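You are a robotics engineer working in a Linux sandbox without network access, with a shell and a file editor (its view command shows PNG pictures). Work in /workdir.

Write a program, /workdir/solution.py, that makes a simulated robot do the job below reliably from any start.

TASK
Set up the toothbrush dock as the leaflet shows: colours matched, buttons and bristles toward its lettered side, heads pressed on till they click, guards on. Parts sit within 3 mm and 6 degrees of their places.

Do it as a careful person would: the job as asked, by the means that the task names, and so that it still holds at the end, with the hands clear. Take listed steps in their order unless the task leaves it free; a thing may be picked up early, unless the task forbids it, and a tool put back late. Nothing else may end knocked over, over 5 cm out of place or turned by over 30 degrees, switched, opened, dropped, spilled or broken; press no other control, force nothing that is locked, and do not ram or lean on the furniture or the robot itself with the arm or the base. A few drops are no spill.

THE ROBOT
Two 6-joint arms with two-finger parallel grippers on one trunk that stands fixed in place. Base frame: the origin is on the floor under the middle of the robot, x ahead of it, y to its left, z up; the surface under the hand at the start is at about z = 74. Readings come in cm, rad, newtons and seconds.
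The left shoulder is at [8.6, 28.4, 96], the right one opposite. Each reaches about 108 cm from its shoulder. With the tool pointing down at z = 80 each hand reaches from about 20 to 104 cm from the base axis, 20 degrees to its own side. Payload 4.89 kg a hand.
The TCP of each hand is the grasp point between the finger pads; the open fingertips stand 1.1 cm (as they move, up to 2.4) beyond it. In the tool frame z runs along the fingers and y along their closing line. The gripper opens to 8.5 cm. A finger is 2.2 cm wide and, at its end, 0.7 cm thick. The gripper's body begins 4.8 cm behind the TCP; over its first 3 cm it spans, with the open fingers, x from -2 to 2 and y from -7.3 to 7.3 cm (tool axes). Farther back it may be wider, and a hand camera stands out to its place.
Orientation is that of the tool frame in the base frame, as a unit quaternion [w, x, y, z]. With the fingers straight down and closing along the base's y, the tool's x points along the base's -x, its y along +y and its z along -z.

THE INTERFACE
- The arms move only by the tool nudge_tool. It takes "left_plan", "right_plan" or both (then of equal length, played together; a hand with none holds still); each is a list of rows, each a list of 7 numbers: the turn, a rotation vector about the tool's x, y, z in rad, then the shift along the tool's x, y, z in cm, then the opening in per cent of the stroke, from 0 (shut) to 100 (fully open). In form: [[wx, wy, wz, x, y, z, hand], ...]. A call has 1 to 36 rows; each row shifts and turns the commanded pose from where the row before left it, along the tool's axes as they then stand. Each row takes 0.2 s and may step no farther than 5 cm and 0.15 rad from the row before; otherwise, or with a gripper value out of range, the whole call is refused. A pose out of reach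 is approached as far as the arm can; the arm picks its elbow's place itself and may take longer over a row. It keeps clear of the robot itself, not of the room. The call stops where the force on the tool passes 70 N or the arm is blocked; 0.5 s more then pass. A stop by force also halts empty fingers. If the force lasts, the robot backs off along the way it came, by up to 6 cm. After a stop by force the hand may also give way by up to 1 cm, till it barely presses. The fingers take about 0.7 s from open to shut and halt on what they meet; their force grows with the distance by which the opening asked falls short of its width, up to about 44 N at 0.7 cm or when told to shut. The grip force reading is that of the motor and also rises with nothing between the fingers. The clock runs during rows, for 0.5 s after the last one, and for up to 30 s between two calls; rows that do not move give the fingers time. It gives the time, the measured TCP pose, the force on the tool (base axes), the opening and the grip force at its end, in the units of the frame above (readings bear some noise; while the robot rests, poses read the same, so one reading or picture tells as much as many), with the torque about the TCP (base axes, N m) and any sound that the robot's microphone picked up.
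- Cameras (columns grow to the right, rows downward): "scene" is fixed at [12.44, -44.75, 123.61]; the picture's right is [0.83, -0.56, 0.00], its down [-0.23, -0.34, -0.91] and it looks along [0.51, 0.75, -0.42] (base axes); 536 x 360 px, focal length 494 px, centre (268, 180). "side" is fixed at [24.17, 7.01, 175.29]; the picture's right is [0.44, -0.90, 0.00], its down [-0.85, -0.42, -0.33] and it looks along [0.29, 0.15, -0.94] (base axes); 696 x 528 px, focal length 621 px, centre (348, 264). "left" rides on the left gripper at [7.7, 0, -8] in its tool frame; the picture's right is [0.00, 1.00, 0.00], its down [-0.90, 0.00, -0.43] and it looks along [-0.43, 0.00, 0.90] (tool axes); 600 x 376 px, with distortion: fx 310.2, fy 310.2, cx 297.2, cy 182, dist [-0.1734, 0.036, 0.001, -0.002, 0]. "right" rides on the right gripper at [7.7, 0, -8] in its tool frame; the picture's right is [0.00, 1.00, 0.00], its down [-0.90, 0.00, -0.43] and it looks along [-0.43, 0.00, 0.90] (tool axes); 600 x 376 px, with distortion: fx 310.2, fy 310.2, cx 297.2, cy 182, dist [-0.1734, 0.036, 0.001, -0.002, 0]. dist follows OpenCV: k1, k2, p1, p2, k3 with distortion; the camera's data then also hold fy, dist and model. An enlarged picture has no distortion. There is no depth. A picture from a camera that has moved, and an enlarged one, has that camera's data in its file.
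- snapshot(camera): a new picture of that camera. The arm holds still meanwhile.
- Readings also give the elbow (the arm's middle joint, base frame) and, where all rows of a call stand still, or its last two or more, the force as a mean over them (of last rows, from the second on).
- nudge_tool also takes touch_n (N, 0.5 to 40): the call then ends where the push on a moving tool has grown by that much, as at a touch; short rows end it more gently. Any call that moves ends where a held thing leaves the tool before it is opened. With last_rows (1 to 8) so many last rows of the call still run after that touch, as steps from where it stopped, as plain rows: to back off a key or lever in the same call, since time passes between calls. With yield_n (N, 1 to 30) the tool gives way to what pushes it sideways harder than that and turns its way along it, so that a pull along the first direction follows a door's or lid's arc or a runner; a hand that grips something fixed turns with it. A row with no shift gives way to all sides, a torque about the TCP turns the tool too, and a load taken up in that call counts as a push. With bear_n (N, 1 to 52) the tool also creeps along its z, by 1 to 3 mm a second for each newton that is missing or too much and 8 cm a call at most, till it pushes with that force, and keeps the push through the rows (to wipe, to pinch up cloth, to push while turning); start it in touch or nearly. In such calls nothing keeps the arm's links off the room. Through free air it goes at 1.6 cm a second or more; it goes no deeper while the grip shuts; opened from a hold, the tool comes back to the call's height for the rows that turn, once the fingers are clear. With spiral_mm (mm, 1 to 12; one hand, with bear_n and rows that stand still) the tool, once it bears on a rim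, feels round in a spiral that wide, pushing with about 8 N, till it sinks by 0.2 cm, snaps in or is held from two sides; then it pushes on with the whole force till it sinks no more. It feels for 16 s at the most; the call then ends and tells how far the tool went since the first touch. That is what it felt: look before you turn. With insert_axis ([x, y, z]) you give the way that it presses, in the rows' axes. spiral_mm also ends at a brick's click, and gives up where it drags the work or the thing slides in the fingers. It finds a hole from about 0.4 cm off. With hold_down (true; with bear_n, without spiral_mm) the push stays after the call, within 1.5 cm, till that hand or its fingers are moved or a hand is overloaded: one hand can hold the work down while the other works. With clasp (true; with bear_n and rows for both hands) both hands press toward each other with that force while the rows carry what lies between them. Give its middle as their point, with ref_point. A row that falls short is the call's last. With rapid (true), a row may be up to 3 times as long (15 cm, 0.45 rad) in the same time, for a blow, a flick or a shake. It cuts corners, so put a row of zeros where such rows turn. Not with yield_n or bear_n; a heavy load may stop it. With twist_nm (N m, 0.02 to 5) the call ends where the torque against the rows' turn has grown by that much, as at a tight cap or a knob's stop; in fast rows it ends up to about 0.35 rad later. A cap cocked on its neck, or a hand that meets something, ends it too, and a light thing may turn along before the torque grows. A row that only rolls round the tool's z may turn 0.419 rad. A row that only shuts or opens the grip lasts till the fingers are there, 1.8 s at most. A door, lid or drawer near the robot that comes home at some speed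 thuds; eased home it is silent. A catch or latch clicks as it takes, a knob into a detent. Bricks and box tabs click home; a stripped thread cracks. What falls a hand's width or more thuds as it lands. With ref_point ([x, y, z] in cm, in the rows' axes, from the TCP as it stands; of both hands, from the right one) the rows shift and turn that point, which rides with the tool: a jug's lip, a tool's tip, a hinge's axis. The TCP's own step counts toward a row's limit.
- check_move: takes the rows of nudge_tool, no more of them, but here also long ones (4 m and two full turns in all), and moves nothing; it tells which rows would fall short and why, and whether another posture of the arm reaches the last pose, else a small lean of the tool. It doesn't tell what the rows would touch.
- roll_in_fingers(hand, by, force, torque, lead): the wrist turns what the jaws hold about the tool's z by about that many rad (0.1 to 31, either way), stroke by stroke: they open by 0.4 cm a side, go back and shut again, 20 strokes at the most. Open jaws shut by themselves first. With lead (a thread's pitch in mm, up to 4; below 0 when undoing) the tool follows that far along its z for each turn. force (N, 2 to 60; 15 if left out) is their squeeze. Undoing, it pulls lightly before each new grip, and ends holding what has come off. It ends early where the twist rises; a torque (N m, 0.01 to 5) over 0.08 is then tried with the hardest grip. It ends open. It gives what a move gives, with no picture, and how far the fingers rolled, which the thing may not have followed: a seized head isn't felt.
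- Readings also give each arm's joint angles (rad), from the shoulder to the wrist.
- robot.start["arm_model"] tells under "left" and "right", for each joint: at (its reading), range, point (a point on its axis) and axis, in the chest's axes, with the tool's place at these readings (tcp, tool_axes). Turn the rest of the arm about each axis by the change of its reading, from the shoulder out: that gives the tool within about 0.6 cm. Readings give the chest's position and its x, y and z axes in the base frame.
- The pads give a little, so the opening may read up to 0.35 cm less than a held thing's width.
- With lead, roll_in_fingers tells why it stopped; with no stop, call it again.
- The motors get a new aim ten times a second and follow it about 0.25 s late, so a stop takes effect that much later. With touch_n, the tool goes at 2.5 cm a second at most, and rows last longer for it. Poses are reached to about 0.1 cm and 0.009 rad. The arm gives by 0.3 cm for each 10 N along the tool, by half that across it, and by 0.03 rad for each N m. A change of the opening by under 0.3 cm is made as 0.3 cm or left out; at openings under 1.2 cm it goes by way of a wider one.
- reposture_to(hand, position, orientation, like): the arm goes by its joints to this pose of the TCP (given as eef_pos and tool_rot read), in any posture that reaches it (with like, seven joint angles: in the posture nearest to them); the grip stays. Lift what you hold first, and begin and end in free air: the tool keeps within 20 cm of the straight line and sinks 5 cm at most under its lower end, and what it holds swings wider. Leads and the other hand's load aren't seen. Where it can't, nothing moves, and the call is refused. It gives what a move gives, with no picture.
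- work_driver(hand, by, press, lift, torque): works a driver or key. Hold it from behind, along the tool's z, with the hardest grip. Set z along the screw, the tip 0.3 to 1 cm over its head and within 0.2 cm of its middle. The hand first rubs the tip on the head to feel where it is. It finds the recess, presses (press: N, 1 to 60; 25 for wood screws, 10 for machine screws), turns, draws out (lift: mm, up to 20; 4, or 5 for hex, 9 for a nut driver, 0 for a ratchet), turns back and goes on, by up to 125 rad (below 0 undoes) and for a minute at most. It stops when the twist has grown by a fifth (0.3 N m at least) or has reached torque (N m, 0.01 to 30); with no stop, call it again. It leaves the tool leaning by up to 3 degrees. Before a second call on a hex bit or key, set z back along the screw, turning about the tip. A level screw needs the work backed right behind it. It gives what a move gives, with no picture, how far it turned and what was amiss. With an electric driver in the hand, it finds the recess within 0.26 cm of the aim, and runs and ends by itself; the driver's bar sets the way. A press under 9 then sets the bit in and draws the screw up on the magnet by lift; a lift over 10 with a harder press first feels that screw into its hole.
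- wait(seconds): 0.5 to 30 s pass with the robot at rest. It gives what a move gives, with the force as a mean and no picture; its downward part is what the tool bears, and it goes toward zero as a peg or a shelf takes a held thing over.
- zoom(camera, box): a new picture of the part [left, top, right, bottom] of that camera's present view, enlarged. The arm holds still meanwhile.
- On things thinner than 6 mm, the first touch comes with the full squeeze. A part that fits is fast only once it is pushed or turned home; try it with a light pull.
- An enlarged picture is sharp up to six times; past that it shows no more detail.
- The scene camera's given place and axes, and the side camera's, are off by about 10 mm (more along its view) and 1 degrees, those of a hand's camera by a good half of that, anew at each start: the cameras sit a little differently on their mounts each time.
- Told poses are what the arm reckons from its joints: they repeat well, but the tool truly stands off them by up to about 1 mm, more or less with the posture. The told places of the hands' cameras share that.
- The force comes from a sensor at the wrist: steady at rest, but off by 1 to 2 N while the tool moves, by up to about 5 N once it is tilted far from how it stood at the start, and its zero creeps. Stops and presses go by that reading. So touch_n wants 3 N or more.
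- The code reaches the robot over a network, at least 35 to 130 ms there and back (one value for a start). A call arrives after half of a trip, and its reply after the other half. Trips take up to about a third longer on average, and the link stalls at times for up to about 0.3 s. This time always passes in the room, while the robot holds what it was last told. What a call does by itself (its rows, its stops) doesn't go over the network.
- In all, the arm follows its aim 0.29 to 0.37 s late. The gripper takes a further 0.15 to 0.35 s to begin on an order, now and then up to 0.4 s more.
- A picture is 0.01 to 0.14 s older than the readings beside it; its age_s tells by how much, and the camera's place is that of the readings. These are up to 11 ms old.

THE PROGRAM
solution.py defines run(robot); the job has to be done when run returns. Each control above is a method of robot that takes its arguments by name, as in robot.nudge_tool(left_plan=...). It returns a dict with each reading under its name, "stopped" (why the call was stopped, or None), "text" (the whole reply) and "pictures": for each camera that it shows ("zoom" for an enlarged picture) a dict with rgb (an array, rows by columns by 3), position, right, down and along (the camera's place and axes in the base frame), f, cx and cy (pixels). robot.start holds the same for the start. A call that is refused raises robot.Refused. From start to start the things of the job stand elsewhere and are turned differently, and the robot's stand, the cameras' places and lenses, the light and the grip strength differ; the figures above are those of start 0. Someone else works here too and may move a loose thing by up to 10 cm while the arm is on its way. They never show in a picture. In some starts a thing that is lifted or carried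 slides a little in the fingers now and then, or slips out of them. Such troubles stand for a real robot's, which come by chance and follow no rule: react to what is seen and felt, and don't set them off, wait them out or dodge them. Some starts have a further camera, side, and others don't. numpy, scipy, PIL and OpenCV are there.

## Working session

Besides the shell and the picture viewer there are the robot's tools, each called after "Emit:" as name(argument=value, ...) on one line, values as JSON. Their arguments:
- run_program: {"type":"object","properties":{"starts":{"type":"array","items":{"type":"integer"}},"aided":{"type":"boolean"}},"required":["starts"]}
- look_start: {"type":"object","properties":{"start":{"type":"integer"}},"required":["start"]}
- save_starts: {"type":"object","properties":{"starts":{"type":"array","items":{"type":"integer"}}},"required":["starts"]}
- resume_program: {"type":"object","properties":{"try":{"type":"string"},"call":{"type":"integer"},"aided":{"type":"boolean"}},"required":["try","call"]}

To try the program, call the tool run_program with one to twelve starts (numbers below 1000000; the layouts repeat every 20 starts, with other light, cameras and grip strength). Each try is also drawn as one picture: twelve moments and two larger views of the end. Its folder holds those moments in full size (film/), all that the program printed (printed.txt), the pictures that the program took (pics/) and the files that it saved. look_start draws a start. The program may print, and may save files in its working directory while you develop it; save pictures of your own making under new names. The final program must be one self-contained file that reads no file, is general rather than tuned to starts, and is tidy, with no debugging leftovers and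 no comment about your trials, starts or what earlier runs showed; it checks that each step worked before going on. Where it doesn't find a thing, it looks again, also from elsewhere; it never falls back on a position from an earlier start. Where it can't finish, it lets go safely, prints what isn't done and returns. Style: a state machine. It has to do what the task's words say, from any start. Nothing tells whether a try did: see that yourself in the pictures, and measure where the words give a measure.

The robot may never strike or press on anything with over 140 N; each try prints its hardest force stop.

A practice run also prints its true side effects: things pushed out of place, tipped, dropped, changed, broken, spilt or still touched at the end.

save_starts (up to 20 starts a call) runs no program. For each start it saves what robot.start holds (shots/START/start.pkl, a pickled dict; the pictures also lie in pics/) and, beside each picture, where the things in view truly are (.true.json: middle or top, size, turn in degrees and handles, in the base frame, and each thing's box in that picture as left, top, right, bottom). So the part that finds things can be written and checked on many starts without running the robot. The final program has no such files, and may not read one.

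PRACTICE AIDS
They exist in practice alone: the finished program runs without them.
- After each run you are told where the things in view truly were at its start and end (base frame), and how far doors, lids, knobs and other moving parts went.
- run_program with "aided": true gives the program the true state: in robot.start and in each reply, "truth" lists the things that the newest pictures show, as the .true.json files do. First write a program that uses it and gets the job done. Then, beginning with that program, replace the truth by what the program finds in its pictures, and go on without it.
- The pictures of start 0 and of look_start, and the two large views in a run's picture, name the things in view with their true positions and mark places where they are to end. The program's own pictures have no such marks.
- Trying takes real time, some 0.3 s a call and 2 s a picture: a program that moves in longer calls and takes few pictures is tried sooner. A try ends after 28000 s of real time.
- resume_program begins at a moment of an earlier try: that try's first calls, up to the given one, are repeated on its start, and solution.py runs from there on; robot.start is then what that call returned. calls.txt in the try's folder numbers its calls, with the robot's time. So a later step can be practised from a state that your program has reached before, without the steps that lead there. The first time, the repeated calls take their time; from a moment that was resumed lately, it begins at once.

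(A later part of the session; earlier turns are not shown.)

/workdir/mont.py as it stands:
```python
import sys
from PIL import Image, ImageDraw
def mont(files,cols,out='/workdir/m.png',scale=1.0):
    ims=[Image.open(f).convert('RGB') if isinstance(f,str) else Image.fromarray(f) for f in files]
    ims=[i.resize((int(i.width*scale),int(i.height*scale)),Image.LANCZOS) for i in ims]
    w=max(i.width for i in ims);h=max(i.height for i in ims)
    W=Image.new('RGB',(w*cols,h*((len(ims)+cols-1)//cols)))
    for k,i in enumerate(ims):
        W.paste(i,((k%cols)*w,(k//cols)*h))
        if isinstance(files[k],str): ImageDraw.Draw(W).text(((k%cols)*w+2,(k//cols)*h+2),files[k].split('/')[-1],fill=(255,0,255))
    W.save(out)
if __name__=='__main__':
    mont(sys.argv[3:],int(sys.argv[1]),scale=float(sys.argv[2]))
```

```bash
cd /workdir && cat src/i_*.py; cat dev/debug.py dev/lib.py dev/ed.py dev/f.sh dev/s.py
```

```text
# ----------------------------------------------------------------------------------------- job

SURVEY_HEIGHT = 108
SURVEY_PLACES = ((50, -5), (50, 15), (50, 35), (50, 55), (64, 55), (64, 35), (64, 15), (64, -5))
SURVEY_CHANGES = ((0, 0, 180), (-4, 10, 140), (-4, -8, 220))  # shift and bearing, from survey to survey
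CALIBRATION_VIEWS = ((180, 30), (90, 55), (90, 5), (-90, 5), (-90, 55), (180, 55), (30, 30))
# A part that touches no higher than this above its seat has found its way on.
ENTERED = {"handle": 1.2, "ring": 0.45, "head": 1.65, "guard": 0.7}
MOST_TROUBLES, MOST_PICKS = 14, 36


def around(points, margin):
    return block(*np.c_[points.min(0) - margin, points.max(0) + margin])


def unseen_side(part, views):
    """Bearings from which a part has yet to be seen to know which way it faces; or None."""
    axis = part.pose[:3, 2]
    if abs(axis[2]) < 0.7:
        sides, within = [axis, -axis], 40
    else:
        sides, within = [part.pose[:3, 0]] if part.kind == "handle" else [], 45
    seen = np.array([unit((view.camera[:3, 3] - part.middle)[:2]) for view in views])
    for side in sides:
        if (seen @ unit(side[:2])).max() < np.cos(np.radians(within)):
            return [np.degrees(np.arctan2(side[1], side[0])) + angle for angle in range(-30, 31, 15)]
    return None


class Job:
    """The state machine. Each state does one thing, checks it and gives the next state."""

    def __init__(self, robot):
        self.robot, self.arm, self.bench = robot, Arm(robot), Bench()
        self.eye = Eye(robot, self.arm)
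        self.calibrated, self.overview, self.counts = False, None, Counter()
        self.grasp, self.held, self.goal = None, None, None  # the held part's pose is in the tool frame
        self.faults = []

    def run(self):
        state = self.start
        while state:
            try:
                state = state()
            except (Trouble, self.robot.Refused) as trouble:
                print(f"{state.__name__}: {trouble}")
                self.counts["troubles"] += 1
                state = {self.give_up: self.finish, self.finish: None}.get(state, self.recover)

    # Moving and looking

    @property
    def load(self):
        return balls_of(self.held.kind, self.held.pose) if self.held else None

    def go(self, goal, *spared, **caution):
        """Goes to a pose over the top of things; the caution applies to the last stretch."""
        tool, bench = self.arm.aim, self.bench
        below = tool[2, 3] - self.held.at(tool @ self.held.pose).floor if self.held else 0
        safe = bench.table + (25 if bench.step in ("head", "guard") else 18.5) + max(below, 2.4)
        stops, room = route(tool, goal, self.arm.gap, bench.balls(*spared), bench.table, safe, self.load)
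        if room < -0.5:
            raise Trouble("there is no clear way")
        for goals, options in ((stops[:-1], {}), (stops[-1:], caution)) if caution else ((stops, {}),):
            self.arm.move(*goals, step=3 if self.held else 4, **options)

    def look_from(self, points, distance, bearings, slants):
        """The view of some points from the best of the bearings and slants, with its bearing; or None."""
        options = viewpoints((points.min(0) + points.max(0)) / 2, distance, bearings, slants, self.eye.mount,
                             self.arm.gap, self.bench.balls(), self.bench.floor, self.load)
        if not options:
            return None
        self.go(options[0][2])
        return self.eye.picture(points, self.held), options[0][1]

    def look_twice(self, points, distance, slants, bearing=None):
        """Two views of some points from different sides; the first from about the bearing, if it can be."""
        if bearing is None:
            bearing = SURVEY_CHANGES[(self.counts["surveys"] - 1) % len(SURVEY_CHANGES)][2]
        first = (self.look_from(points, distance, bearing + np.r_[-40:41:20], slants)
                 or self.look_from(points, distance, bearing + np.r_[60:301:20], slants))
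        if not first:
            return []
        view, bearing = first
        second = (self.look_from(points, distance, bearing + np.r_[60:121:20, -120:-59:20], slants)
                  or self.look_from(points, distance, bearing + np.r_[30, -30, 150, -150], slants))
        return [view, second[0]] if second else [view]

    def inspect(self, guess, reach, heights, bearing=None):
        """Looks closely for a part about the guess. Gives the part and the views of it, or None."""
        tall = guess.kind == "handle"
        points, distance = around(guess.points, 1.2 if tall else 2.3), 27 if tall else 21
        slants = (45, 38, 55) if tall else (35, 25, 45, 55)
        others = [part for part in [*self.bench.fitted, *self.bench.loose] if apart(part, guess) < 20]
        views = self.look_twice(points, distance, slants, bearing)
        for _ in range(4):
            match = views and recognise(guess, views, reach, heights, others)
            if not match or not match.good:
                return None
            part = match.part
            if part.colour and colour_seen(part, views, others) != part.colour:
                return None
            bearings = unseen_side(part, views)
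            seen = bearings and self.look_from(points, distance, bearings, (50, 40))
            if not seen:
                break
            views.append(seen[0])
        return part, views

    def measure_held(self, view):
        """Finds how the part lies in the fingers. Gives its pose in the view, or None."""
        view.held = None
        match, slid = in_fingers(self.held, view)
        if not match.good:
            return None
        view.held = self.held.at(inv(view.tool) @ match.part.pose)
        if slid:
            self.held = view.held
        return match.part.pose

    def measure_seat(self, view):
        """Finds the seat for the held part from what it is to go on."""
        kind, socket = self.held.kind, self.goal.socket
        base = self.bench.dock if kind == "handle" else self.bench.seat("head" if kind == "guard" else "handle", socket)
        others = [part for part in self.bench.fitted if apart(part, self.goal.part) > 1]
        if kind == "head":
            base.kind = "ringed handle"
        play = SLIDING * (1, 1, 1, 1, 1, 1e-3 if kind in ("ring", "head") else 0.02)
        above = self.goal.part.floor - (3 if kind in ("ring", "head") else 5.3)
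        match = locate([base], [view], 0.7, (0,), play, others=others, above=above)
        if not match.good:
            raise Trouble(f"the {base} is not where it was")
        return match.part.pose @ inv(base.pose) @ self.goal.part.pose

    def line_up(self, aside):
        """Brings the held part right over its seat. Gives the tool's height once it is seated, or None."""
        for _ in range(4):
            lower_end = self.held.at(np.eye(4)).points
            lower_end = placed(self.arm.pose @ self.held.pose, lower_end[lower_end[:, 2] < 9.5])
            below = self.goal.part.pose[:3, 3] + [(0, 0, 2.4)] if self.held.kind == "handle" else \
                self.goal.part.pose[:3, 3] + [(0, 0, -1.5), (0, 0, 2)]
            points = np.vstack([around(lower_end, 0.8), around(below, 3 if self.held.kind == "handle" else 1.8)])
            view = self.eye.picture(points, self.held)
            pose = self.measure_held(view)
            if pose is None:
                return None
            seat = self.measure_seat(view)
            wanted = frame(HOVER * UP + aside * unit(view.tool[:3, 0] * (1, 1, 0))) @ seat
            error = untwist(inv(wanted) @ pose)
            if norm(error[:2]) < 0.07 and norm(error[3:]) < 0.025:
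                break
            self.arm.move(wanted @ inv(pose) @ self.arm.aim, step=1, touch_n=8)
        return (seat @ inv(view.held.pose))[2, 3]

    def examine(self, place):
        """Looks at a place in the dock and notes it as done if its part sits there. Gives what was found."""
        seat = self.bench.seat(*place)
        tall = seat.kind == "handle"
        found = self.inspect(seat, 0.6, (0, 0.7, 1.4, 2.1), heading(seat.pose) if tall else None)
        if found and sits(found[0], seat, 0.27, min((2 if tall else 3.5) + self.counts[place], 5.5)):
            self.bench.settle(place)
        return found

    def set_down(self):
        """Lowers the held part till it touches, and lets go if that is on the table. Gives the part."""
        part = self.held.at(self.arm.pose @ self.held.pose)
        touched = self.arm.lower(part.floor - self.bench.table + 1)
        if not touched or self.held.at(self.arm.pose @ self.held.pose).floor > self.bench.table + 1.4:
            raise Trouble("the table is not felt")
        return self.let_go()

    def let_go(self):
        """Opens the fingers and draws them up clear of the part."""
        part = self.held.at(self.arm.pose @ self.held.pose)
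        self.arm.grip(self.grasp.gap)
        self.held = None
        rise = max(part.points[:, 2].max() + 4 - self.arm.aim[2, 3], 4)
        self.arm.move(shift(z=rise) @ self.arm.aim, step=1.2)
        return part

    # States

    def start(self):
        self.arm.park_other()
        return self.survey

    def survey(self):
        """Looks over the whole table, each time from other places."""
        dx, dy, bearing = SURVEY_CHANGES[self.counts["surveys"] % len(SURVEY_CHANGES)]
        self.counts["surveys"] += 1
        self.arm.withdraw(SURVEY_HEIGHT)
        views = []
        for x, y in SURVEY_PLACES:
            self.arm.move(shift(x + dx, y + dy, SURVEY_HEIGHT) @ turn("z", bearing) @ DOWN, step=4)
            views.append(self.eye.picture(held=self.held))
        if not self.calibrated:
            self.eye.balance(views)
        self.overview = Survey(views)
        return self.find_dock

    def find_dock(self):
        docks = self.overview.docks()
        if not docks:
            raise Trouble("the dock is not in sight")
        self.bench.dock = docks[0][1]
        self.bench.chart(self.overview)
        return self.measure_dock if self.calibrated else self.calibrate

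    def calibrate(self):
        """Looks at the dock from all round, to learn its place and how the camera sits on the hand."""
        dock = self.bench.dock
        points = placed(dock.pose, block((-5, 5), (-14, 14), (0, 0)))
        looks = [self.look_from(points, 27, (bearing, bearing - 20, bearing + 20), (slant,))
                 for bearing, slant in CALIBRATION_VIEWS]
        views = [seen[0] for seen in looks if seen]
        if len(views) < 4 or self.eye.calibrate(dock, views) > 0.05:
            self.eye.error = np.eye(4)
            raise Trouble("the views of the dock do not agree")
        self.calibrated = True
        self.bench.table = dock.pose[2, 3] - DOCK_HEIGHT
        self.bench.guesses.clear()
        self.bench.chart(self.overview)
        return self.take_stock

    def measure_dock(self):
        dock = self.bench.dock
        views = self.look_twice(placed(dock.pose, block((-5, 5), (-14, 14), (0, 0))), 36, (25, 15, 35))
        level = shift(z=self.bench.table + DOCK_HEIGHT - dock.pose[2, 3]) @ dock.pose
        guesses = [dock.at(level @ turn("z", angle)) for angle in range(-8, 9, 2)]
        match = views and locate(guesses, views, 1.2, (0,), SLIDING, others=self.bench.fitted)
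        if not match or match.edges < 0.7:
            raise Trouble("the dock is not where it seemed to be")
        self.bench.dock = match.part
        return self.carry if self.held else self.check

    def take_stock(self):
        """Looks closely at the places where the parts for the present step may be."""
        bench = self.bench
        if not bench.step:
            return self.review
        for key in [key for key in bench.wanted if key[0] == bench.step]:
            guesses = bench.guesses[key]
            while guesses and bench.wanted[key]:
                found = self.inspect(guesses[0][1], 1.3, (-0.3, 0.3))
                del guesses[0]
                if found:
                    bench.add(*found)
        if not bench.loose:
            raise Trouble(f"no {bench.step} is found")
        return self.choose

    def choose(self):
        self.counts["picks"] += 1
        if self.counts["picks"] > MOST_PICKS:
            return self.give_up
        self.grasp = self.bench.best_grasp()
        if not self.grasp:
            raise Trouble(f"no {self.bench.step} can be reached")
        return self.approach

    def approach(self):
        """Comes over the chosen part and makes sure that it is still there."""
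        _, part, tool, gap, rise = self.grasp
        self.arm.grip(gap)
        self.go(shift(z=rise) @ tool, part, touch_n=8)
        view = self.eye.picture(around(part.points, 1.5))
        above = part.floor + 2.5 if part.kind == "handle" and part.upright else -np.inf
        play = SLIDING * (1, 1, 1, 1, 1, 1e-3 if part.kind == "ring" else 0.05)
        others = [other for other in [*self.bench.fitted, *self.bench.loose] if other is not part]
        match = locate([part], [view], 0.5, (0,), play, others=others, above=above)
        if not match.good:
            del self.bench.loose[part]
            raise Trouble(f"the {part} is not where it was")
        tool = frame(match.part.middle - part.middle) @ tool
        part.pose = match.part.pose
        self.arm.move(shift(z=rise) @ tool @ inv(view.tool) @ self.arm.aim, step=1)
        return self.pick

    def pick(self):
        _, part, tool, gap, rise = self.grasp
        width = np.ptp(part.points @ tool[:3, 1])
        if self.arm.lower(rise, step=0.5) and self.arm.pose[2, 3] > tool[2, 3] + 0.3:
            self.bench.snags = np.vstack([self.bench.snags, footprint(tool, width, gap)])
            self.arm.move(shift(z=rise) @ self.arm.aim, step=1)
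            return self.choose
        self.arm.grip(0)
        if not width / 2 < self.arm.gap < width + 0.4:
            self.arm.grip(gap)
            raise Trouble(f"the fingers did not close on the {part}")
        self.held = squared(part.at(inv(self.eye.picture().tool) @ part.pose))
        self.goal = None
        del self.bench.loose[part]
        self.arm.move(shift(z=3) @ self.arm.aim, step=0.5)
        self.arm.move(shift(z=rise - 3) @ self.arm.aim, step=1.5)
        self.counts["misses"] = 0
        return self.carry

    def carry(self):
        """Takes the held part over its place, or else over a bare spot where it can be grasped anew."""
        bench, held, (_, part, _, gap, _) = self.bench, self.held, self.grasp
        self.goal = self.counts["misses"] < 2 and bench.best_goal(bench.socket_goals(part), held, gap)
        self.goal = self.goal or bench.best_goal(bench.rest_goals(part), held, gap)
        if not self.goal:
            raise Trouble(f"there is no place for the {held}")
        self.go(shift(z=HOVER) @ self.goal.part.pose @ inv(held.pose), touch_n=8)
        return self.insert if self.goal.socket else self.put_down

    def insert(self):
        """Lowers the part onto its seat, by sight and then by touch; tries a little aside if it does not enter."""
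        kind = self.held.kind
        for aside in (0, 0, 0.15, -0.15, 0.3, -0.3):
            seated, start = self.line_up(aside), self.arm.aim
            if seated is None:
                break
            touched = self.arm.lower(self.arm.pose[2, 3] - seated + 0.7, touch=8 if kind == "head" else 4)
            if touched and self.arm.pose[2, 3] - seated < ENTERED[kind]:
                return self.press if kind == "head" else self.release
            self.arm.move(start, step=1)
        self.counts["misses"] += 2
        return self.carry

    def press(self):
        """Presses a head on till it clicks."""
        if self.arm.press(55):
            self.bench.settle(("head", self.goal.socket))
            self.let_go()
            return self.take_stock
        self.counts["misses"] += 1
        self.arm.move(shift(z=HOVER) @ self.arm.aim, step=0.5)
        return self.carry

    def release(self):
        place = self.held.kind, self.goal.socket
        self.bench.tried.add(place)
        self.counts[place] += 1
        self.let_go()
        self.examine(place)
        return self.take_stock if place in self.bench.done else self.measure_dock

    def put_down(self):
        part = self.set_down()
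        self.bench.guess(part.at(shift(z=self.bench.table + 0.3 - part.floor) @ part.pose))
        return self.take_stock

    def check(self):
        """Looks at the parts whose place in the dock is in doubt; those that sit badly count as loose again."""
        for place in sorted(self.bench.tried):
            found = self.examine(place)
            if found and place not in self.bench.done:
                self.bench.tried.discard(place)
                self.bench.add(*found)
        return self.take_stock

    def review(self):
        """Looks over the finished brushes, since work on one part may have moved another."""
        bench, self.faults = self.bench, []
        self.counts["reviews"] += 1
        for socket in COLOURS:
            seats = [bench.seat(kind, socket) for kind in STEPS]
            upper = placed(seats[0].pose, block((-1.5, 1.5), (-1.5, 1.5), (7.5, 22.7)))
            views = self.look_twice(upper, 26, (50, 42, 58), heading(bench.dock.pose))
            for seat in seats if views else []:
                others = [part for part in bench.fitted if part.kind != seat.kind or apart(part, seat) > 1]
                play = LEVEL * (1, 1, 1, 1, 1, 1e-3 if seat.kind in ("ring", "head") else 1)
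                match = locate([seat], views, 0.4, (0,), play, others=others, above=bench.dock.pose[2, 3])
                if not (match.good and sits(match.part, seat, 0.3, 6)):
                    self.faults.append((seat.kind, socket))
        if self.counts["reviews"] == 1 and any(kind == "guard" for kind, _ in self.faults):
            bench.tried = {place for place in self.faults if place[0] == "guard"}
            bench.done -= bench.tried
            return self.check
        return self.finish

    def recover(self):
        """Takes note of what the hand still holds, and begins again with a look round."""
        self.arm.aim = self.arm.pose
        if self.held and self.arm.gap < 0.3:
            if self.goal and self.goal.socket:
                self.bench.tried.add((self.held.kind, self.goal.socket))
            self.held = None
        if not self.held and self.arm.opening == 0:
            self.arm.grip(3)
        return self.survey if self.counts["troubles"] < MOST_TROUBLES else self.give_up

    def give_up(self):
        """Sets down whatever the hand holds."""
        if self.held:
            bench, part = self.bench, self.held.at(self.arm.pose @ self.held.pose)
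            self.arm.withdraw(SURVEY_HEIGHT)
            goal = bench.best_goal(bench.rest_goals(part), self.held, self.grasp.gap)
            if goal:
                self.go(shift(z=HOVER) @ goal.part.pose @ inv(self.held.pose), touch_n=8)
            self.set_down()
        return self.finish

    def finish(self):
        """Tells what is not done and takes the hand clear."""
        for kind, socket in sorted({*self.bench.missing, *self.faults}):
            print(f"Not done: the {kind} at the {socket} socket is not in its place.")
        self.arm.withdraw(SURVEY_HEIGHT + 4)
        return None


def run(robot):
    Job(robot).run()


# ---- development hooks
import pickle, time, os, traceback
np.set_printoptions(precision=2, suppress=True, linewidth=200)
DBG = dict(n=0, calls=0, job=None)
def _draw(view, parts, text, **kw):
    im = np.clip(view.raw * view.eye.gains * 230, 0, 255).astype('u1').copy()
    for p in parts:
        for u in view.project(outline(p, view, .1, **kw).points):
            cv2.circle(im, (int(u[0] * 8), int(u[1] * 8)), 6, (255, 0, 0) if p.colour != 'orange' else (0, 0, 255), -1, cv2.LINE_AA, 3)
    cv2.putText(im, text, (4, 18), 0, .55, (255, 0, 255), 2); return im
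def _pose(P):
    return f"{P[:3,3]} y{heading(P):.1f} t{np.degrees(np.arccos(np.clip(P[2,2],-1,1))):.1f}"
def _pack(v): return (dict(rgb=v.raw,f=v.f,cx=v.centre[0],cy=v.centre[1],position=v.told[:3,3],right=v.told[:3,0],down=v.told[:3,1],along=v.told[:3,2]),v.gap,None if v.held is None else (v.held.kind,v.held.colour,v.held.pose))
def _truth(p):
    T = [t for t in DBG.get('truth', []) if p.kind in t['name'].split()[-1]]
    if not T: return ''
    c = p.middle - (0, 0, 1.8) * np.array(p.kind == 'dock'); t = min(T, key=lambda t: norm(np.array(t['centre']) - c))
    return f" | T{np.array(t['centre'])-c} y{t['yaw']-90:.0f} t{t['tilt']}"
def _note(tag, guess, views, m, extra, **kw):
    DBG['n'] += 1; n = DBG['n']; e = DBG['job'].eye
    print(f"   #{n} {tag} {m.part} {_pose(m.part.pose)} d{(m.part.middle-guess.middle)} e{m.edges:.2f} ev{m.evidence:.0f}{'' if m.good else ' BAD'}{_truth(m.part)}")
    cv2.imwrite(f"f{n:03d}.jpg", np.hstack([_draw(v, [m.part], f"{n} {tag}", **kw) for v in views])[:, :, ::-1])
    pickle.dump(dict(tag=tag, guess=(guess.kind, guess.colour, guess.pose), pose=m.part.pose, views=[_pack(v) for v in views], eye=(e.mount, e.error, e.gains),
                     others=[(p.kind, p.colour, p.pose) for p in kw.get('others', ())], extra=extra), open(f"f{n:03d}.pkl", 'wb'))
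_locate, _recognise = locate, recognise
def locate(guesses, views, reach, heights, play, basis=None, **o):
    import sys
    m = _locate(guesses, views, reach, heights, play, basis, **o); who = sys._getframe(1).f_code.co_name
    if who in ('approach', 'measure_seat', 'measure_dock', 'review'):
        _note(who, guesses[0], views, m, (reach, heights, play, basis, o.get('above')), **o)
    return m
def recognise(guess, views, reach, heights, others):
    m = _recognise(guess, views, reach, heights, others); _note('recognise', guess, views, m, (reach, heights), others=others); return m
class Counted:
    def __init__(s, r): s.r = r; s.start = r.start; s.Refused = r.Refused
    def __getattr__(s, k):
        def f(**kw):
            DBG['calls'] += 1; r = getattr(s.r, k)(**kw)
            if 'truth' in r and r.get('pictures'): DBG['truth'] = r['truth']
            if r.get('heard'): print('   heard', r['heard'], r['left_eef_pos'], r['left_force'])
            if r['stopped']: print('   stop', r['stopped'][:75], r['left_eef_pos'], r['left_force'])
            return r
        return f
def _save(job, name):
    b = job.bench; P = lambda p: p and (p.kind, p.colour, p.pose)
    pickle.dump(dict(state=name, done=b.done, tried=b.tried, dock=P(b.dock), table=b.table, stands=[P(s) for s in b.stands], eye=(job.eye.mount, job.eye.error, job.eye.gains, job.eye.pictures, job.eye.lens),
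                     aim=job.arm.aim, opening=job.arm.opening, held=P(job.held), calibrated=job.calibrated), open(f"s{DBG['calls']:04d}.pkl", 'wb'))
def _wrap(name):
    f = getattr(Job, name)
    def g(self):
        print(f"[{DBG['calls']} t{self.arm.reply['time_s']:.0f} cpu{time.process_time():.0f}] {name}")
        if name in ('take_stock', 'recover'): _save(self, name)
        r = f(self)
        if name == 'choose' and self.grasp: q = self.grasp; print(f"   {q.part} cost {q.cost:.1f} gap {q.gap:.1f} tool {_pose(q.tool@DOWN)} rel {(inv(q.tool)@q.part.pose)[:3,3]}")
        if name == 'pick' and self.held: print(f"   gap {self.arm.gap} held {_pose(DOWN@self.held.pose)}")
        if name == 'carry' and self.goal: print(f"   to {self.goal.socket} {_pose(self.goal.part.pose)} cost {self.goal.cost:.1f}")
        if name == 'calibrate': print('   ', untwist(self.eye.error), _pose(self.bench.dock.pose))
        if name == 'find_dock':
            e = self.eye; pickle.dump(([_pack(v) for v in self.overview.views], (e.mount, e.error, e.gains), self.bench.done), open(f"survey{self.counts['surveys']}.pkl", 'wb'))
        return r
    g.__name__ = name; setattr(Job, name, g)
for _n in 'start survey find_dock calibrate measure_dock take_stock choose approach pick carry insert press release put_down check review recover give_up finish'.split(): _wrap(_n)
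_in = in_fingers
def in_fingers(held, view):
    m, slid = _in(held, view)
    _note('SLID' if slid else 'held', held.at(view.tool @ held.pose), [view], m, held.pose)
    print('       in tool', _pose(DOWN @ inv(view.tool) @ m.part.pose)); return m, slid
_lu = Job.line_up
def _line(self, aside):
    r = _lu(self, aside); print('   seated tool', r); return r
Job.line_up = _line
def run(robot):
    job = DBG['job'] = Job(Counted(robot))
    if 'HOOK' in globals(): HOOK(job)
    job.run()
import sys,glob,pickle,time
sys.path[:0]=['/workdir','/workdir/dev']
from mont import mont
exec(''.join(open(f).read() for f in sorted(glob.glob('/workdir/src/[a-z]_*.py'))))
_src=open('/workdir/dev/collect.py').read(); exec(_src[:_src.index('def run')])
np.set_printoptions(precision=3,suppress=True,linewidth=200)
class FakeEye(Eye):
    def __init__(s): s.error=np.eye(4); s.gains=np.full(3,1/255,'f4')
def load(run):
    rec,T=pickle.load(open(glob.glob(f'/workdir/runs/{run}*/rec.pkl')[0],'rb'))
    eye=FakeEye(); V={}
    ms=[inv(r[3])@camera_pose(r[1]) for r in rec]; eye.mount=ms[0]@twist(np.mean([untwist(inv(ms[0])@m) for m in ms],0))
    for tag,pic,gap,pose,aim in rec: V.setdefault(tag,[]).append(View(pic,gap,None,eye)); V[tag][-1].aim=aim
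    eye.balance(V['survey']); parts=truth_parts(T); dock=[p for p in parts if p.kind=='dock'][0]
    true=dock.pose.copy(); eye.rms=eye.calibrate(dock,V['cal']); eye.off=dock.pose@inv(true)
    return eye,V,parts,dock
def draw(view,parts,text='',**kw):
    im=np.clip(view.raw*view.eye.gains*230,0,255).astype('u1').copy()
    for p in parts:
        l=outline(p,view,.1,**kw)
        for u in view.project(l.points): cv2.circle(im,(int(u[0]*8),int(u[1]*8)),8,(255,0,0) if p.colour!='orange' else (0,0,255),-1,cv2.LINE_AA,3)
    cv2.putText(im,text,(4,18),0,.6,(255,0,255),2); return im
def unpack(vs,e):
    eye=FakeEye(); eye.mount,eye.error,eye.gains=e[:3]
    return eye,[View(p,g,None if h is None else Part(*h),eye) for p,g,h in vs]
def fit(run,n):
    d=pickle.load(open(glob.glob(f'/workdir/runs/{run}*/f{n:03d}.pkl')[0],'rb'))
    d['eye'],d['views']=unpack(d['views'],d['eye']); d['guess']=Part(*d['guess']); d['others']=[Part(*o) for o in d['others']]; d['part']=d['guess'].at(d['pose']); return d
def pstr(P): return f"{P[:3,3]} y{heading(P):.1f} t{np.degrees(np.arccos(np.clip(P[2,2],-1,1))):.1f}"
def survey(run,n):
    vs,e,done=pickle.load(open(glob.glob(f'/workdir/runs/{run}*/survey{n}.pkl')[0],'rb'))
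    eye,views=unpack(vs,e); s=Survey(views); b=Bench(); b.done=done; b.dock=s.docks()[0][1]; return s,b
def sub(f,a,b):
    f='/workdir/'+f; s=open(f).read(); assert s.count(a)==1,(f,a,s.count(a)); open(f,'w').write(s.replace(a,b))
def cut(f,a,b,new):
    f='/workdir/'+f; s=open(f).read(); i=s.index(a); j=s.index(b,i) if b else len(s); open(f,'w').write(s[:i]+new+s[j:])
#!/bin/bash
# f.sh RUN COLS SCALE n n n
r=$(ls -d /workdir/runs/$1*|head -1); c=$2; s=$3; shift 3; python3 /workdir/mont.py $c $s $(for n in "$@"; do printf "$r/f%03d.jpg " $n; done)
import sys,glob,re
# short summary of runs: s.py 015 [pattern]
for r in sorted(glob.glob(f'/workdir/runs/{sys.argv[1]}*')):
    L=open(r+'/printed.txt').read().split('\n'); st=[l for l in L if l.startswith('[')]
    cnt=lambda n:sum(l.endswith('] '+n) for l in st)
    print('==',r.split('/')[-1],st[-1] if st else '','picks',cnt('pick'),'surveys',cnt('survey'),'lineups',sum('seated tool' in l for l in L))
    for i,l in enumerate(L):
        if l and not l.startswith(('[',' ')) or 'BAD' in l or 'SLID' in l or ('heard' in l and 'snap' not in l) or l.endswith(('put_down','give_up')) or ('stop' in l and 'as much as' not in l) or l.startswith('  File'):
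            print('  ',i,re.sub(r'\s+',' ',l)[:165])
```

```bash
cd /workdir && ls runs | tail -12; r=$(ls -d runs/018_start5); sed -n 1,200p $r/printed.txt | cut -c1-190
```

```text
013_start0
014_start0
015_start13
015_start17
015_start4
015_start5
016_start0
017_start0
018_start13
018_start17
018_start4
018_start5
[0 t0 cpu0] start
[1 t3 cpu1] survey
[18 t24 cpu1] find_dock
[18 t24 cpu10] calibrate
    [ 0.75  0.42  0.53  0.   -0.01 -0.01] [69.28  8.98 77.52] y-52.6 t0.0
[32 t75 cpu19] take_stock
   #1 recognise blue handle [70.17 33.43 74.5 ] y176.3 t0.0 d[ 0.32 -0.07  0.27] e0.76 ev230 | T[ 0.09 -0.13  0.07] y-185 t0
   #2 recognise green handle [71.05 44.59 74.51] y175.8 t0.0 d[0.21 0.09 0.29] e0.76 ev254 | T[ 0.1  -0.09  0.06] y-185 t0
   #3 recognise orange handle [69.71 27.85 74.49] y175.8 t0.0 d[-0.14 -0.4   0.27] e0.76 ev215 | T[ 0.05 -0.15  0.08] y-185 t0
   #4 recognise purple handle [70.68 39.02 74.48] y175.8 t0.0 d[-0.67  0.02  0.26] e0.73 ev204 | T[ 0.08 -0.12  0.09] y-185 t0
[48 t132 cpu21] choose
   green handle cost 1.7 gap 4.2 tool [71.05 44.59 86.21] y130.8 t0.0 rel [ 0.  -0.  11.7]
[48 t132 cpu23] approach
   #5 approach green handle [71.09 44.59 74.51] y175.9 t0.0 d[ 0.04 -0.    0.  ] e0.67 ev71 | T[ 0.07 -0.09  0.06] y-185 t0
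[53 t143 cpu23] pick
   gap 2.66 held [  0.04  -0.01 -11.66] y45.1 t0.2
[59 t154 cpu23] carry
   to green [66.9   7.16 75.12] y-52.6 t0.0 cost 0.5
[62 t170 cpu23] insert
   #6 held green handle [66.85  7.34 79.27] y-53.0 t0.2 d[-0.03  0.01 -0.  ] e0.57 ev31 | T[ 0.07 -0.07  0.11] y-54 t1
       in tool [  0.03  -0.03 -11.66] y45.1 t0.3
   #7 measure_seat dock [69.24  8.93 77.52] y-52.7 t0.0 d[-0.05 -0.05  0.  ] e0.93 ev231 | T[ 0.06 -0.13  0.08] y-53 t0
   #8 held green handle [66.77  7.05 79.33] y-52.5 t0.2 d[-0.03  0.01  0.  ] e0.57 ev28 | T[ 0.01 -0.03  0.04] y-53 t1
       in tool [  0.03  -0.04 -11.66] y45.0 t0.3
   #9 measure_seat dock [69.26  8.93 77.52] y-52.7 t0.0 d[-0.02 -0.05  0.  ] e0.93 ev227 | T[ 0.04 -0.13  0.08] y-53 t0
   #10 held green handle [66.9   7.23 79.29] y-52.5 t0.4 d[-0.03  0.03  0.01] e0.56 ev29 | T[ 0.03 -0.06  0.08] y-53 t1
       in tool [  0.01  -0.03 -11.66] y45.1 t0.2
   #11 measure_seat dock [69.24  8.94 77.52] y-52.7 t0.0 d[-0.05 -0.05  0.  ] e0.93 ev229 | T[ 0.06 -0.14  0.08] y-53 t0
   #12 held green handle [66.84  6.98 79.33] y-53.2 t0.3 d[-0.04  0.01 -0.01] e0.58 ev29 | T[ 0.04 -0.07  0.14] y-54 t1
       in tool [  0.04  -0.04 -11.67] y44.9 t0.3
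   #13 measure_seat dock [69.25  8.93 77.52] y-52.7 t0.0 d[-0.04 -0.06 -0.  ] e0.91 ev218 | T[ 0.05 -0.13  0.08] y-53 t0
   seated tool 86.79359452015544
   stop stopped in row 24 (left hand): the force on the tool changed by as much as  [66.88, 7.04, 86.8] [-0.2, 0.2, 0.3]
[71 t182 cpu25] release
   #14 recognise green handle [66.93  7.16 75.13] y-53.2 t0.0 d[ 0.03 -0.01  0.  ] e0.77 ev236 | T[ 0.07 -0.11  0.04] y-53 t0
[78 t199 cpu26] take_stock
[78 t199 cpu26] choose
   purple handle cost 1.8 gap 4.2 tool [70.68 39.02 86.18] y130.8 t0.0 rel [ 0.  -0.  11.7]
[78 t199 cpu27] approach
   #15 approach purple handle [70.67 38.98 74.48] y175.8 t0.0 d[-0.01 -0.04  0.  ] e0.68 ev70 | T[ 0.09 -0.08  0.09] y-185 t0
[84 t211 cpu27] pick
   gap 2.66 held [ -0.04  -0.01 -11.64] y45.1 t0.2
[90 t222 cpu27] carry
carry: there is no clear way
[90 t222 cpu27] recover
[90 t222 cpu27] survey
[107 t247 cpu27] find_dock
[107 t247 cpu36] measure_dock
   #16 measure_dock dock [69.29  8.97 77.52] y-52.6 t0.0 d[-0.71  0.72 -0.  ] e0.92 ev604 | T[ 0.01 -0.17  0.08] y-53 t0
[111 t260 cpu36] carry
   to purple [76.44 14.43 75.12] y-52.6 t0.0 cost 0.4
[112 t267 cpu36] insert
   #17 held purple handle [76.39 14.43 79.19] y-52.7 t0.3 d[-0.07 -0.01 -0.01] e0.61 ev29 | T[ 0.04 -0.09  0.18] y-53 t1
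       in tool [ -0.02  -0.08 -11.65] y45.0 t0.2
   #18 measure_seat dock [69.23  9.01 77.52] y-53.1 t0.0 d[-0.06  0.05  0.  ] e0.94 ev127 | T[ 0.07 -0.21  0.08] y-53 t0
   seated tool 86.77587665565004
   stop stopped in row 23 (left hand): the force on the tool changed by as much as  [76.41, 14.38, 86.73] [-0.2, 0.1, 0.2]
[114 t273 cpu37] release
   #19 recognise purple handle [76.48 14.44 75.16] y-53.6 t0.0 d[0.03 0.   0.04] e0.71 ev215 | T[ 0.02 -0.08  0.01] y-53 t0
[121 t289 cpu38] take_stock
   #20 recognise blue handle [70.16 33.45 74.18] y-75.3 t0.0 d[ 0.05 -0.07 -0.31] e0.64 ev136 | T[ 0.04 -0.07  0.39] y-185 t0
   #21 recognise blue handle [70.15 33.46 74.18] y27.1 t0.0 d[ 0.12  0.03 -0.31] e0.51 ev163 | T[-0.03 -0.16  0.39] y-185 t0
   #22 recognise blue handle [70.18 33.44 74.16] y178.7 t0.0 d[ 0.02  0.   -0.34] e0.49 ev224 | T[ 0.07 -0.14  0.41] y-185 t0
   #23 recognise orange handle [69.72 27.86 74.18] y-174.5 t0.0 d[ 0.    0.01 -0.31] e0.57 ev138 | T[ 0.04 -0.16  0.39] y-185 t0
[135 t334 cpu40] choose
   orange handle cost 2.8 gap 4.4 tool [69.72 27.86 85.88] y65.5 t0.0 rel [-0.  -0.  11.7]
[135 t334 cpu41] approach
   #24 approach orange handle [69.64 27.62 74.18] y-174.6 t0.0 d[-0.08 -0.24  0.  ] e0.78 ev77 | T[0.12 0.08 0.39] y-185 t0
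[141 t345 cpu42] pick
   stop stopped in row 17 (left hand): the force on the tool changed by as much as  [69.76, 27.53, 86.1] [0.3, 0.0, 0.8]
   gap 2.66 held [ -0.1   -0.07 -11.91] y120.2 t0.4
[147 t357 cpu42] carry
   to orange [71.67 10.79 75.12] y-52.6 t0.0 cost 0.1
[149 t370 cpu42] insert
   #25 held orange handle [71.54 10.86 79.26] y-52.9 t0.1 d[-0.05  0.05 -0.  ] e0.74 ev27 | T[-0.13 -0.1   0.41] y-63 t0
       in tool [ -0.03  -0.13 -11.91] y120.1 t0.2
   #26 measure_seat dock [69.26  8.95 77.52] y-52.6 t0.0 d[-0.03 -0.02  0.  ] e0.91 ev132 | T[ 0.04 -0.15  0.08] y-53 t0
   #27 held orange handle [71.66 10.86 79.34] y-52.4 t0.1 d[-0.05  0.04 -0.01] e0.79 ev32 | T[-0.16 -0.12  0.44] y-63 t0
       in tool [ -0.01  -0.1  -11.92] y120.1 t0.2
   #28 measure_seat dock [69.26  8.98 77.52] y-52.6 t0.0 d[-0.03  0.01  0.  ] e0.92 ev136 | T[ 0.04 -0.18  0.08] y-53 t0
   seated tool 87.04636078736097
   stop stopped in row 25 (left hand): the force on the tool changed by as much as  [71.75, 10.65, 86.69] [-0.3, -0.3, 0.1]
[153 t379 cpu43] release
   #29 recognise orange handle [71.57 10.77 75.12] y-62.3 t0.0 d[-0.1  -0.05 -0.  ] e0.73 ev204 | T[ 0.13 -0.09  0.05] y-62 t0
[160 t397 cpu43] measure_dock
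   #30 measure_dock dock [69.29  8.99 77.52] y-52.6 t0.0 d[0.   0.02 0.  ] e0.78 ev587 | T[ 0.01 -0.19  0.08] y-53 t0
[164 t404 cpu44] check
   #31 recognise orange handle [71.56 10.78 75.11] y-61.9 t0.0 d[-0.12 -0.06 -0.02] e0.72 ev200 | T[ 0.14 -0.1   0.06] y-62 t0
[168 t417 cpu45] take_stock
[168 t417 cpu45] choose
   orange handle cost 1.3 gap 4.2 tool [71.56 10.78 86.81] y-106.9 t0.0 rel [-0.  -0.  11.7]
[168 t417 cpu46] approach
   #32 approach orange handle [71.59 10.76 75.11] y-61.8 t0.0 d[ 0.03 -0.01  0.  ] e0.78 ev77 | T[ 0.11 -0.08  0.06] y-62 t0
[174 t429 cpu46] pick
   gap 2.66 held [ -0.07  -0.01 -11.72] y45.2 t0.0
[180 t441 cpu46] carry
   to orange [71.67 10.81 75.12] y-52.6 t0.0 cost 0.9
[181 t444 cpu46] insert
   #33 held orange handle [71.52 10.94 79.28] y-52.7 t0.1 d[-0.03  0.02 -0.  ] e0.65 ev35 | T[ 0.07 -0.08  0.09] y-53 t0
       in tool [ -0.1   -0.04 -11.72] y45.2 t0.2
   #34 measure_seat dock [69.22  8.95 77.52] y-52.7 t0.0 d[-0.07 -0.04  0.  ] e0.92 ev149 | T[ 0.08 -0.15  0.08] y-53 t0
   #35 held orange handle [71.69 10.82 79.29] y-52.8 t0.1 d[-0.03  0.01  0.  ] e0.65 ev33 | T[ 0.1  -0.06  0.18] y-53 t0
       in tool [ -0.09  -0.02 -11.72] y45.1 t0.2
   #36 measure_seat dock [69.24  8.97 77.52] y-52.8 t0.0 d[-0.05 -0.02  0.  ] e0.92 ev146 | T[ 0.06 -0.17  0.08] y-53 t0
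   #37 held orange handle [71.56 10.7  79.35] y-52.7 t0.1 d[-0.05  0.01  0.  ] e0.65 ev33 | T[ 0.12 -0.05  0.12] y-53 t0
       in tool [ -0.08  -0.06 -11.72] y45.2 t0.1
   #38 measure_seat dock [69.21  8.93 77.52] y-52.8 t0.0 d[-0.08 -0.06  0.  ] e0.91 ev144 | T[ 0.09 -0.13  0.08] y-53 t0
   seated tool 86.84179468227873
   stop stopped in row 24 (left hand): the force on the tool changed by as much as  [71.64, 10.57, 86.8] [0.0, 0.2, -0.3]
[187 t454 cpu48] release
   #39 recognise orange handle [71.65 10.72 75.16] y-53.0 t0.0 d[-0.03 -0.09  0.04] e0.69 ev190 | T[ 0.05 -0.07  0.01] y-53 t0
[194 t470 cpu48] take_stock
[194 t470 cpu48] choose
   blue handle cost 4.3 gap 4.3 tool [70.18 33.44 85.86] y88.7 t0.0 rel [ 0.  -0.  11.7]
[194 t470 cpu49] approach
   #40 approach blue handle [70.2  33.18 74.16] y178.6 t0.0 d[ 0.02 -0.25  0.  ] e0.80 ev84 | T[0.05 0.12 0.41] y-185 t0
[200 t483 cpu49] pick
   stop stopped in row 17 (left hand): the force on the tool changed by as much as  [70.33, 33.15, 86.07] [-0.6, -0.4, 0.7]
   gap 2.66 held [  0.07  -0.04 -11.92] y89.8 t0.2
[206 t494 cpu49] carry
   to blue [62.14  3.53 75.12] y-52.6 t0.0 cost 1.8
[209 t513 cpu50] insert
   #41 SLID blue handle [61.96  3.62 78.76] y-34.3 t0.2 d[ 0.06  0.04 -0.53] e0.69 ev39 | T[-0.23 -0.21  1.01] y-57 t0
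       in tool [  0.11  -0.05 -12.46] y108.6 t0.4
   #42 measure_seat dock [69.24  8.98 77.52] y-52.6 t0.0 d[-0.04 -0.01  0.  ] e0.95 ev80 | T[ 0.06 -0.18  0.08] y-53 t0
   #43 held blue handle [62.    3.49 79.4 ] y-52.4 t0.1 d[0.01 0.03 0.  ] e0.76 ev33 | T[-0.19 -0.15  0.97] y-75 t0
       in tool [  0.07  -0.05 -12.45] y108.6 t0.3
   #44 measure_seat dock [69.25  9.01 77.52] y-52.5 t0.0 d[-0.04  0.02  0.  ] e0.95 ev113 | T[ 0.05 -0.21  0.08] y-53 t0
   #45 held blue handle [62.15  3.47 79.3 ] y-52.5 t0.1 d[ 0.01  0.03 -0.  ] e0.73 ev31 | T[-0.14 -0.12  0.97] y-75 t0
       in tool [  0.07  -0.05 -12.46] y108.6 t0.3
   #46 measure_seat dock [69.25  8.97 77.52] y-52.5 t0.0 d[-0.04 -0.02  0.  ] e0.95 ev116 | T[ 0.05 -0.17  0.08] y-53 t0
   seated tool 87.581821285029
   #47 SLID blue handle [62.42  3.53 79.36] y-36.2 t1.5 d[ 0.15  0.07 -0.08] e0.79 ev42 | T[-0.28 -0.11  1.03] y-75 t1
       in tool [ -0.21  -0.   -12.52] y124.8 t1.3
   #48 measure_seat dock [69.26  8.97 77.52] y-52.5 t0.0 d[-0.02 -0.02  0.  ] e0.94 ev115 | T[ 0.04 -0.17  0.08] y-53 t0
   #49 held blue handle [62.06  3.39 79.33] y-52.2 t0.2 d[-0.01 -0.04 -0.  ] e0.74 ev33 | T[-0.15  0.03  1.04] y-91 t0
       in tool [ -0.19   0.07 -12.52] y124.9 t1.3
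   #50 measure_seat dock [69.27  8.97 77.52] y-52.6 t0.0 d[-0.02 -0.02 -0.  ] e0.94 ev162 | T[ 0.03 -0.17  0.08] y-53 t0
   #51 held blue handle [62.16  3.5  79.25] y-52.7 t0.2 d[-0.   -0.03  0.  ] e0.76 ev34 | T[-0.24  0.03  1.02] y-91 t0
       in tool [ -0.21   0.06 -12.52] y124.9 t1.4
   #52 measure_seat dock [69.27  8.98 77.52] y-52.6 t0.0 d[-0.02 -0.01 -0.  ] e0.94 ev164 | T[ 0.03 -0.18  0.08] y-53 t0
   seated tool 87.64252766738541
   stop stopped in row 18 (left hand): the force on the tool changed by as much as  [62.17, 3.45, 88.95] [0.1, 0.0, -1.7]
   #53 SLID blue handle [62.62  3.49 78.77] y-33.5 t1.7 d[ 0.14  0.02 -0.43] e0.72 ev36 | T[-0.26 -0.05  1.52] y-91 t1
       in tool [ -0.55   0.04 -12.93] y144.1 t3.2
   #54 measure_seat dock [69.25  8.98 77.52] y-52.6 t0.0 d[-0.03 -0.01 -0.  ] e0.94 ev165 | T[ 0.05 -0.18  0.08] y-53 t0
   #55 held blue handle [61.83  3.53 79.33] y-52.9 t0.6 d[-0.05 -0.   -0.01] e0.67 ev26 | T[-0.08  0.08  1.55] y-111 t1
       in tool [ -0.48   0.12 -12.94] y144.0 t3.0
   #56 measure_seat dock [69.25  9.   77.52] y-52.6 t0.0 d[-0.04  0.01 -0.  ] e0.94 ev185 | T[ 0.05 -0.2   0.08] y-53 t0
   #57 SLID blue handle [61.61  3.74 79.59] y-76.6 t2.2 d[-0.21  0.08  0.23] e0.81 ev37 | T[0.01 0.01 1.3 ] y-110 t0
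       in tool [ -0.06   0.   -12.7 ] y119.8 t0.5
   #58 measure_seat dock [69.24  8.96 77.52] y-52.6 t0.0 d[-0.05 -0.03 -0.  ] e0.95 ev203 | T[ 0.06 -0.16  0.08] y-53 t0
   #59 held blue handle [61.89  3.59 79.34] y-52.8 t0.6 d[-0.05 -0.   -0.  ] e0.67 ev23 | T[-0.04 -0.12  1.24] y-86 t2
       in tool [  0.02  -0.01 -12.7 ] y119.8 t0.3
   #60 measure_seat dock [69.26  9.01 77.52] y-52.7 t0.0 d[-0.03  0.02 -0.  ] e0.96 ev148 | T[ 0.04 -0.21  0.08] y-53 t0
   seated tool 87.82220079540623
   #61 SLID blue handle [62.42  3.58 79.4 ] y-55.5 t2.5 d[0.2  0.01 0.09] e0.80 ev38 | T[-0.38 -0.09  1.1 ] y-86 t2
       in tool [ -0.44   0.01 -12.58] y117.1 t2.6
   #62 measure_seat dock [69.25  8.99 77.52] y-52.6 t0.0 d[-0.04  0.   -0.  ] e0.94 ev151 | T[ 0.05 -0.19  0.08] y-53 t0
   #63 held blue handle [62.23  3.52 79.28] y-52.3 t0.3 d[ 0.   -0.02  0.01] e0.77 ev38 | T[-0.14 -0.02  1.1 ] y-83 t0
       in tool [ -0.43   0.07 -12.57] y117.2 t2.5
   #64 measure_seat dock [69.25  9.   77.52] y-52.6 t0.0 d[-0.04  0.01  0.  ] e0.94 ev125 | T[ 0.05 -0.2   0.08] y-53 t0
   seated tool 87.7017750681399
   #65 held blue handle [62.32  3.48 79.37] y-52.3 t0.3 d[ 0.01 -0.01  0.  ] e0.75 ev37 | T[-0.22 -0.09  1.1 ] y-83 t0
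       in tool [ -0.45   0.08 -12.58] y117.1 t2.6
   #66 measure_seat dock [69.24  8.98 77.52] y-52.6 t0.0 d[-0.05 -0.01  0.  ] e0.94 ev129 | T[ 0.06 -0.18  0.08] y-53 t0
   #67 held blue handle [61.64  3.49 79.33] y-52.4 t0.8 d[-0.11  0.   -0.01] e0.81 ev39 | T[-0.11 -0.03  1.15] y-83 t0
       in tool [ -0.27  -0.04 -12.59] y117.1 t1.8
   #68 measure_seat dock [69.26  8.99 77.52] y-52.6 t0.0 d[-0.02  0.    0.  ] e0.96 ev115 | T[ 0.04 -0.19  0.08] y-53 t0
   #69 held blue handle [61.95  3.42 79.29] y-52.8 t0.8 d[ 0.01 -0.02  0.  ] e0.77 ev39 | T[-0.28 -0.02  1.19] y-84 t1
       in tool [ -0.45   0.09 -12.58] y117.1 t2.6
   #70 measure_seat dock [69.24  8.99 77.52] y-52.6 t0.0 d[-0.05  0.    0.  ] e0.93 ev123 | T[ 0.06 -0.19  0.08] y-53 t0
   #71 held blue handle [61.87  3.5  79.36] y-52.4 t0.3 d[ 0.01 -0.03  0.01] e0.76 ev35 | T[-0.24 -0.04  1.11] y-83 t0
       in tool [ -0.44   0.06 -12.58] y117.1 t2.6
   #72 measure_seat dock [69.26  8.98 77.52] y-52.6 t0.0 d[-0.03 -0.    0.  ] e0.94 ev116 | T[ 0.04 -0.18  0.08] y-53 t0
   seated tool 87.70665976365234
   stop stopped in row 17 (left hand): the force on the tool changed by as much as  [61.97, 3.43, 89.06] [-0.5, 0.0, -0.2]
   #73 held blue handle [61.65  3.4  79.22] y-52.6 t0.5 d[-0.08 -0.01  0.  ] e0.79 ev37 | T[-0.09 -0.09  1.15] y-84 t0
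       in tool [ -0.29   0.04 -12.58] y117.2 t2.0
   #74 measure_seat dock [69.21  9.   77.52] y-52.5 t0.0 d[-0.08  0.01 -0.  ] e0.95 ev116 | T[ 0.09 -0.2   0.08] y-53 t0
   #75 held blue handle [62.51  3.52 79.34] y-52.8 t0.6 d[-0.   -0.03  0.  ] e0.78 ev41 | T[-0.16 -0.06  1.14] y-84 t0
       in tool [ -0.43   0.05 -12.58] y117.1 t2.5
   #76 measure_seat dock [69.24  8.96 77.52] y-52.6 t0.0 d[-0.05 -0.03  0.  ] e0.95 ev140 | T[ 0.06 -0.16  0.08] y-53 t0
   #77 held blue handle [62.33  3.59 79.29] y-52.1 t0.2 d[ 0.   -0.04  0.01] e0.77 ev39 | T[-0.15 -0.04  1.18] y-83 t0
       in tool [ -0.43   0.07 -12.57] y117.2 t2.6
   #78 measure_seat dock [69.25  8.98 77.52] y-52.6 t0.0 d[-0.04 -0.01  0.  ] e0.93 ev127 | T[ 0.05 -0.18  0.08] y-53 t0
   seated tool 87.7033772399062
[255 t586 cpu58] carry
   to None [64.   64.05 73.92] y-52.6 t0.0 cost 21.6
[257 t601 cpu58] put_down
put_down: the table is not felt
[258 t607 cpu58] recover
[258 t607 cpu58] survey
[275 t636 cpu58] find_dock
[275 t636 cpu63] measure_dock
   #79 measure_dock dock [69.28  8.97 77.52] y-52.7 t0.0 d[-0.22 -0.28  0.  ] e0.93 ev458 | T[ 0.02 -0.17  0.08] y-53 t0
[279 t649 cpu64] carry
   to None [64.   64.05 73.92] y-52.7 t0.0 cost 21.8
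[281 t662 cpu64] put_down
put_down: the table is not felt
```

View /workdir/start0/pics/000_side.png

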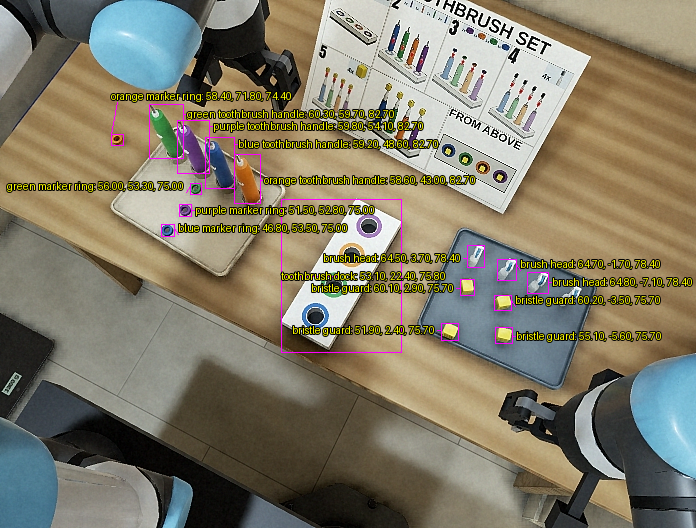

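```bash
cd /workdir && python3 mont.py 1 0.8 runs/018_start5/f020.jpg runs/018_start5/f022.jpg runs/018_start5/f023.jpg && python3 -c "
from PIL import Image; print(Image.open('m.png').size)"
```

```text
(1920, 903)
```

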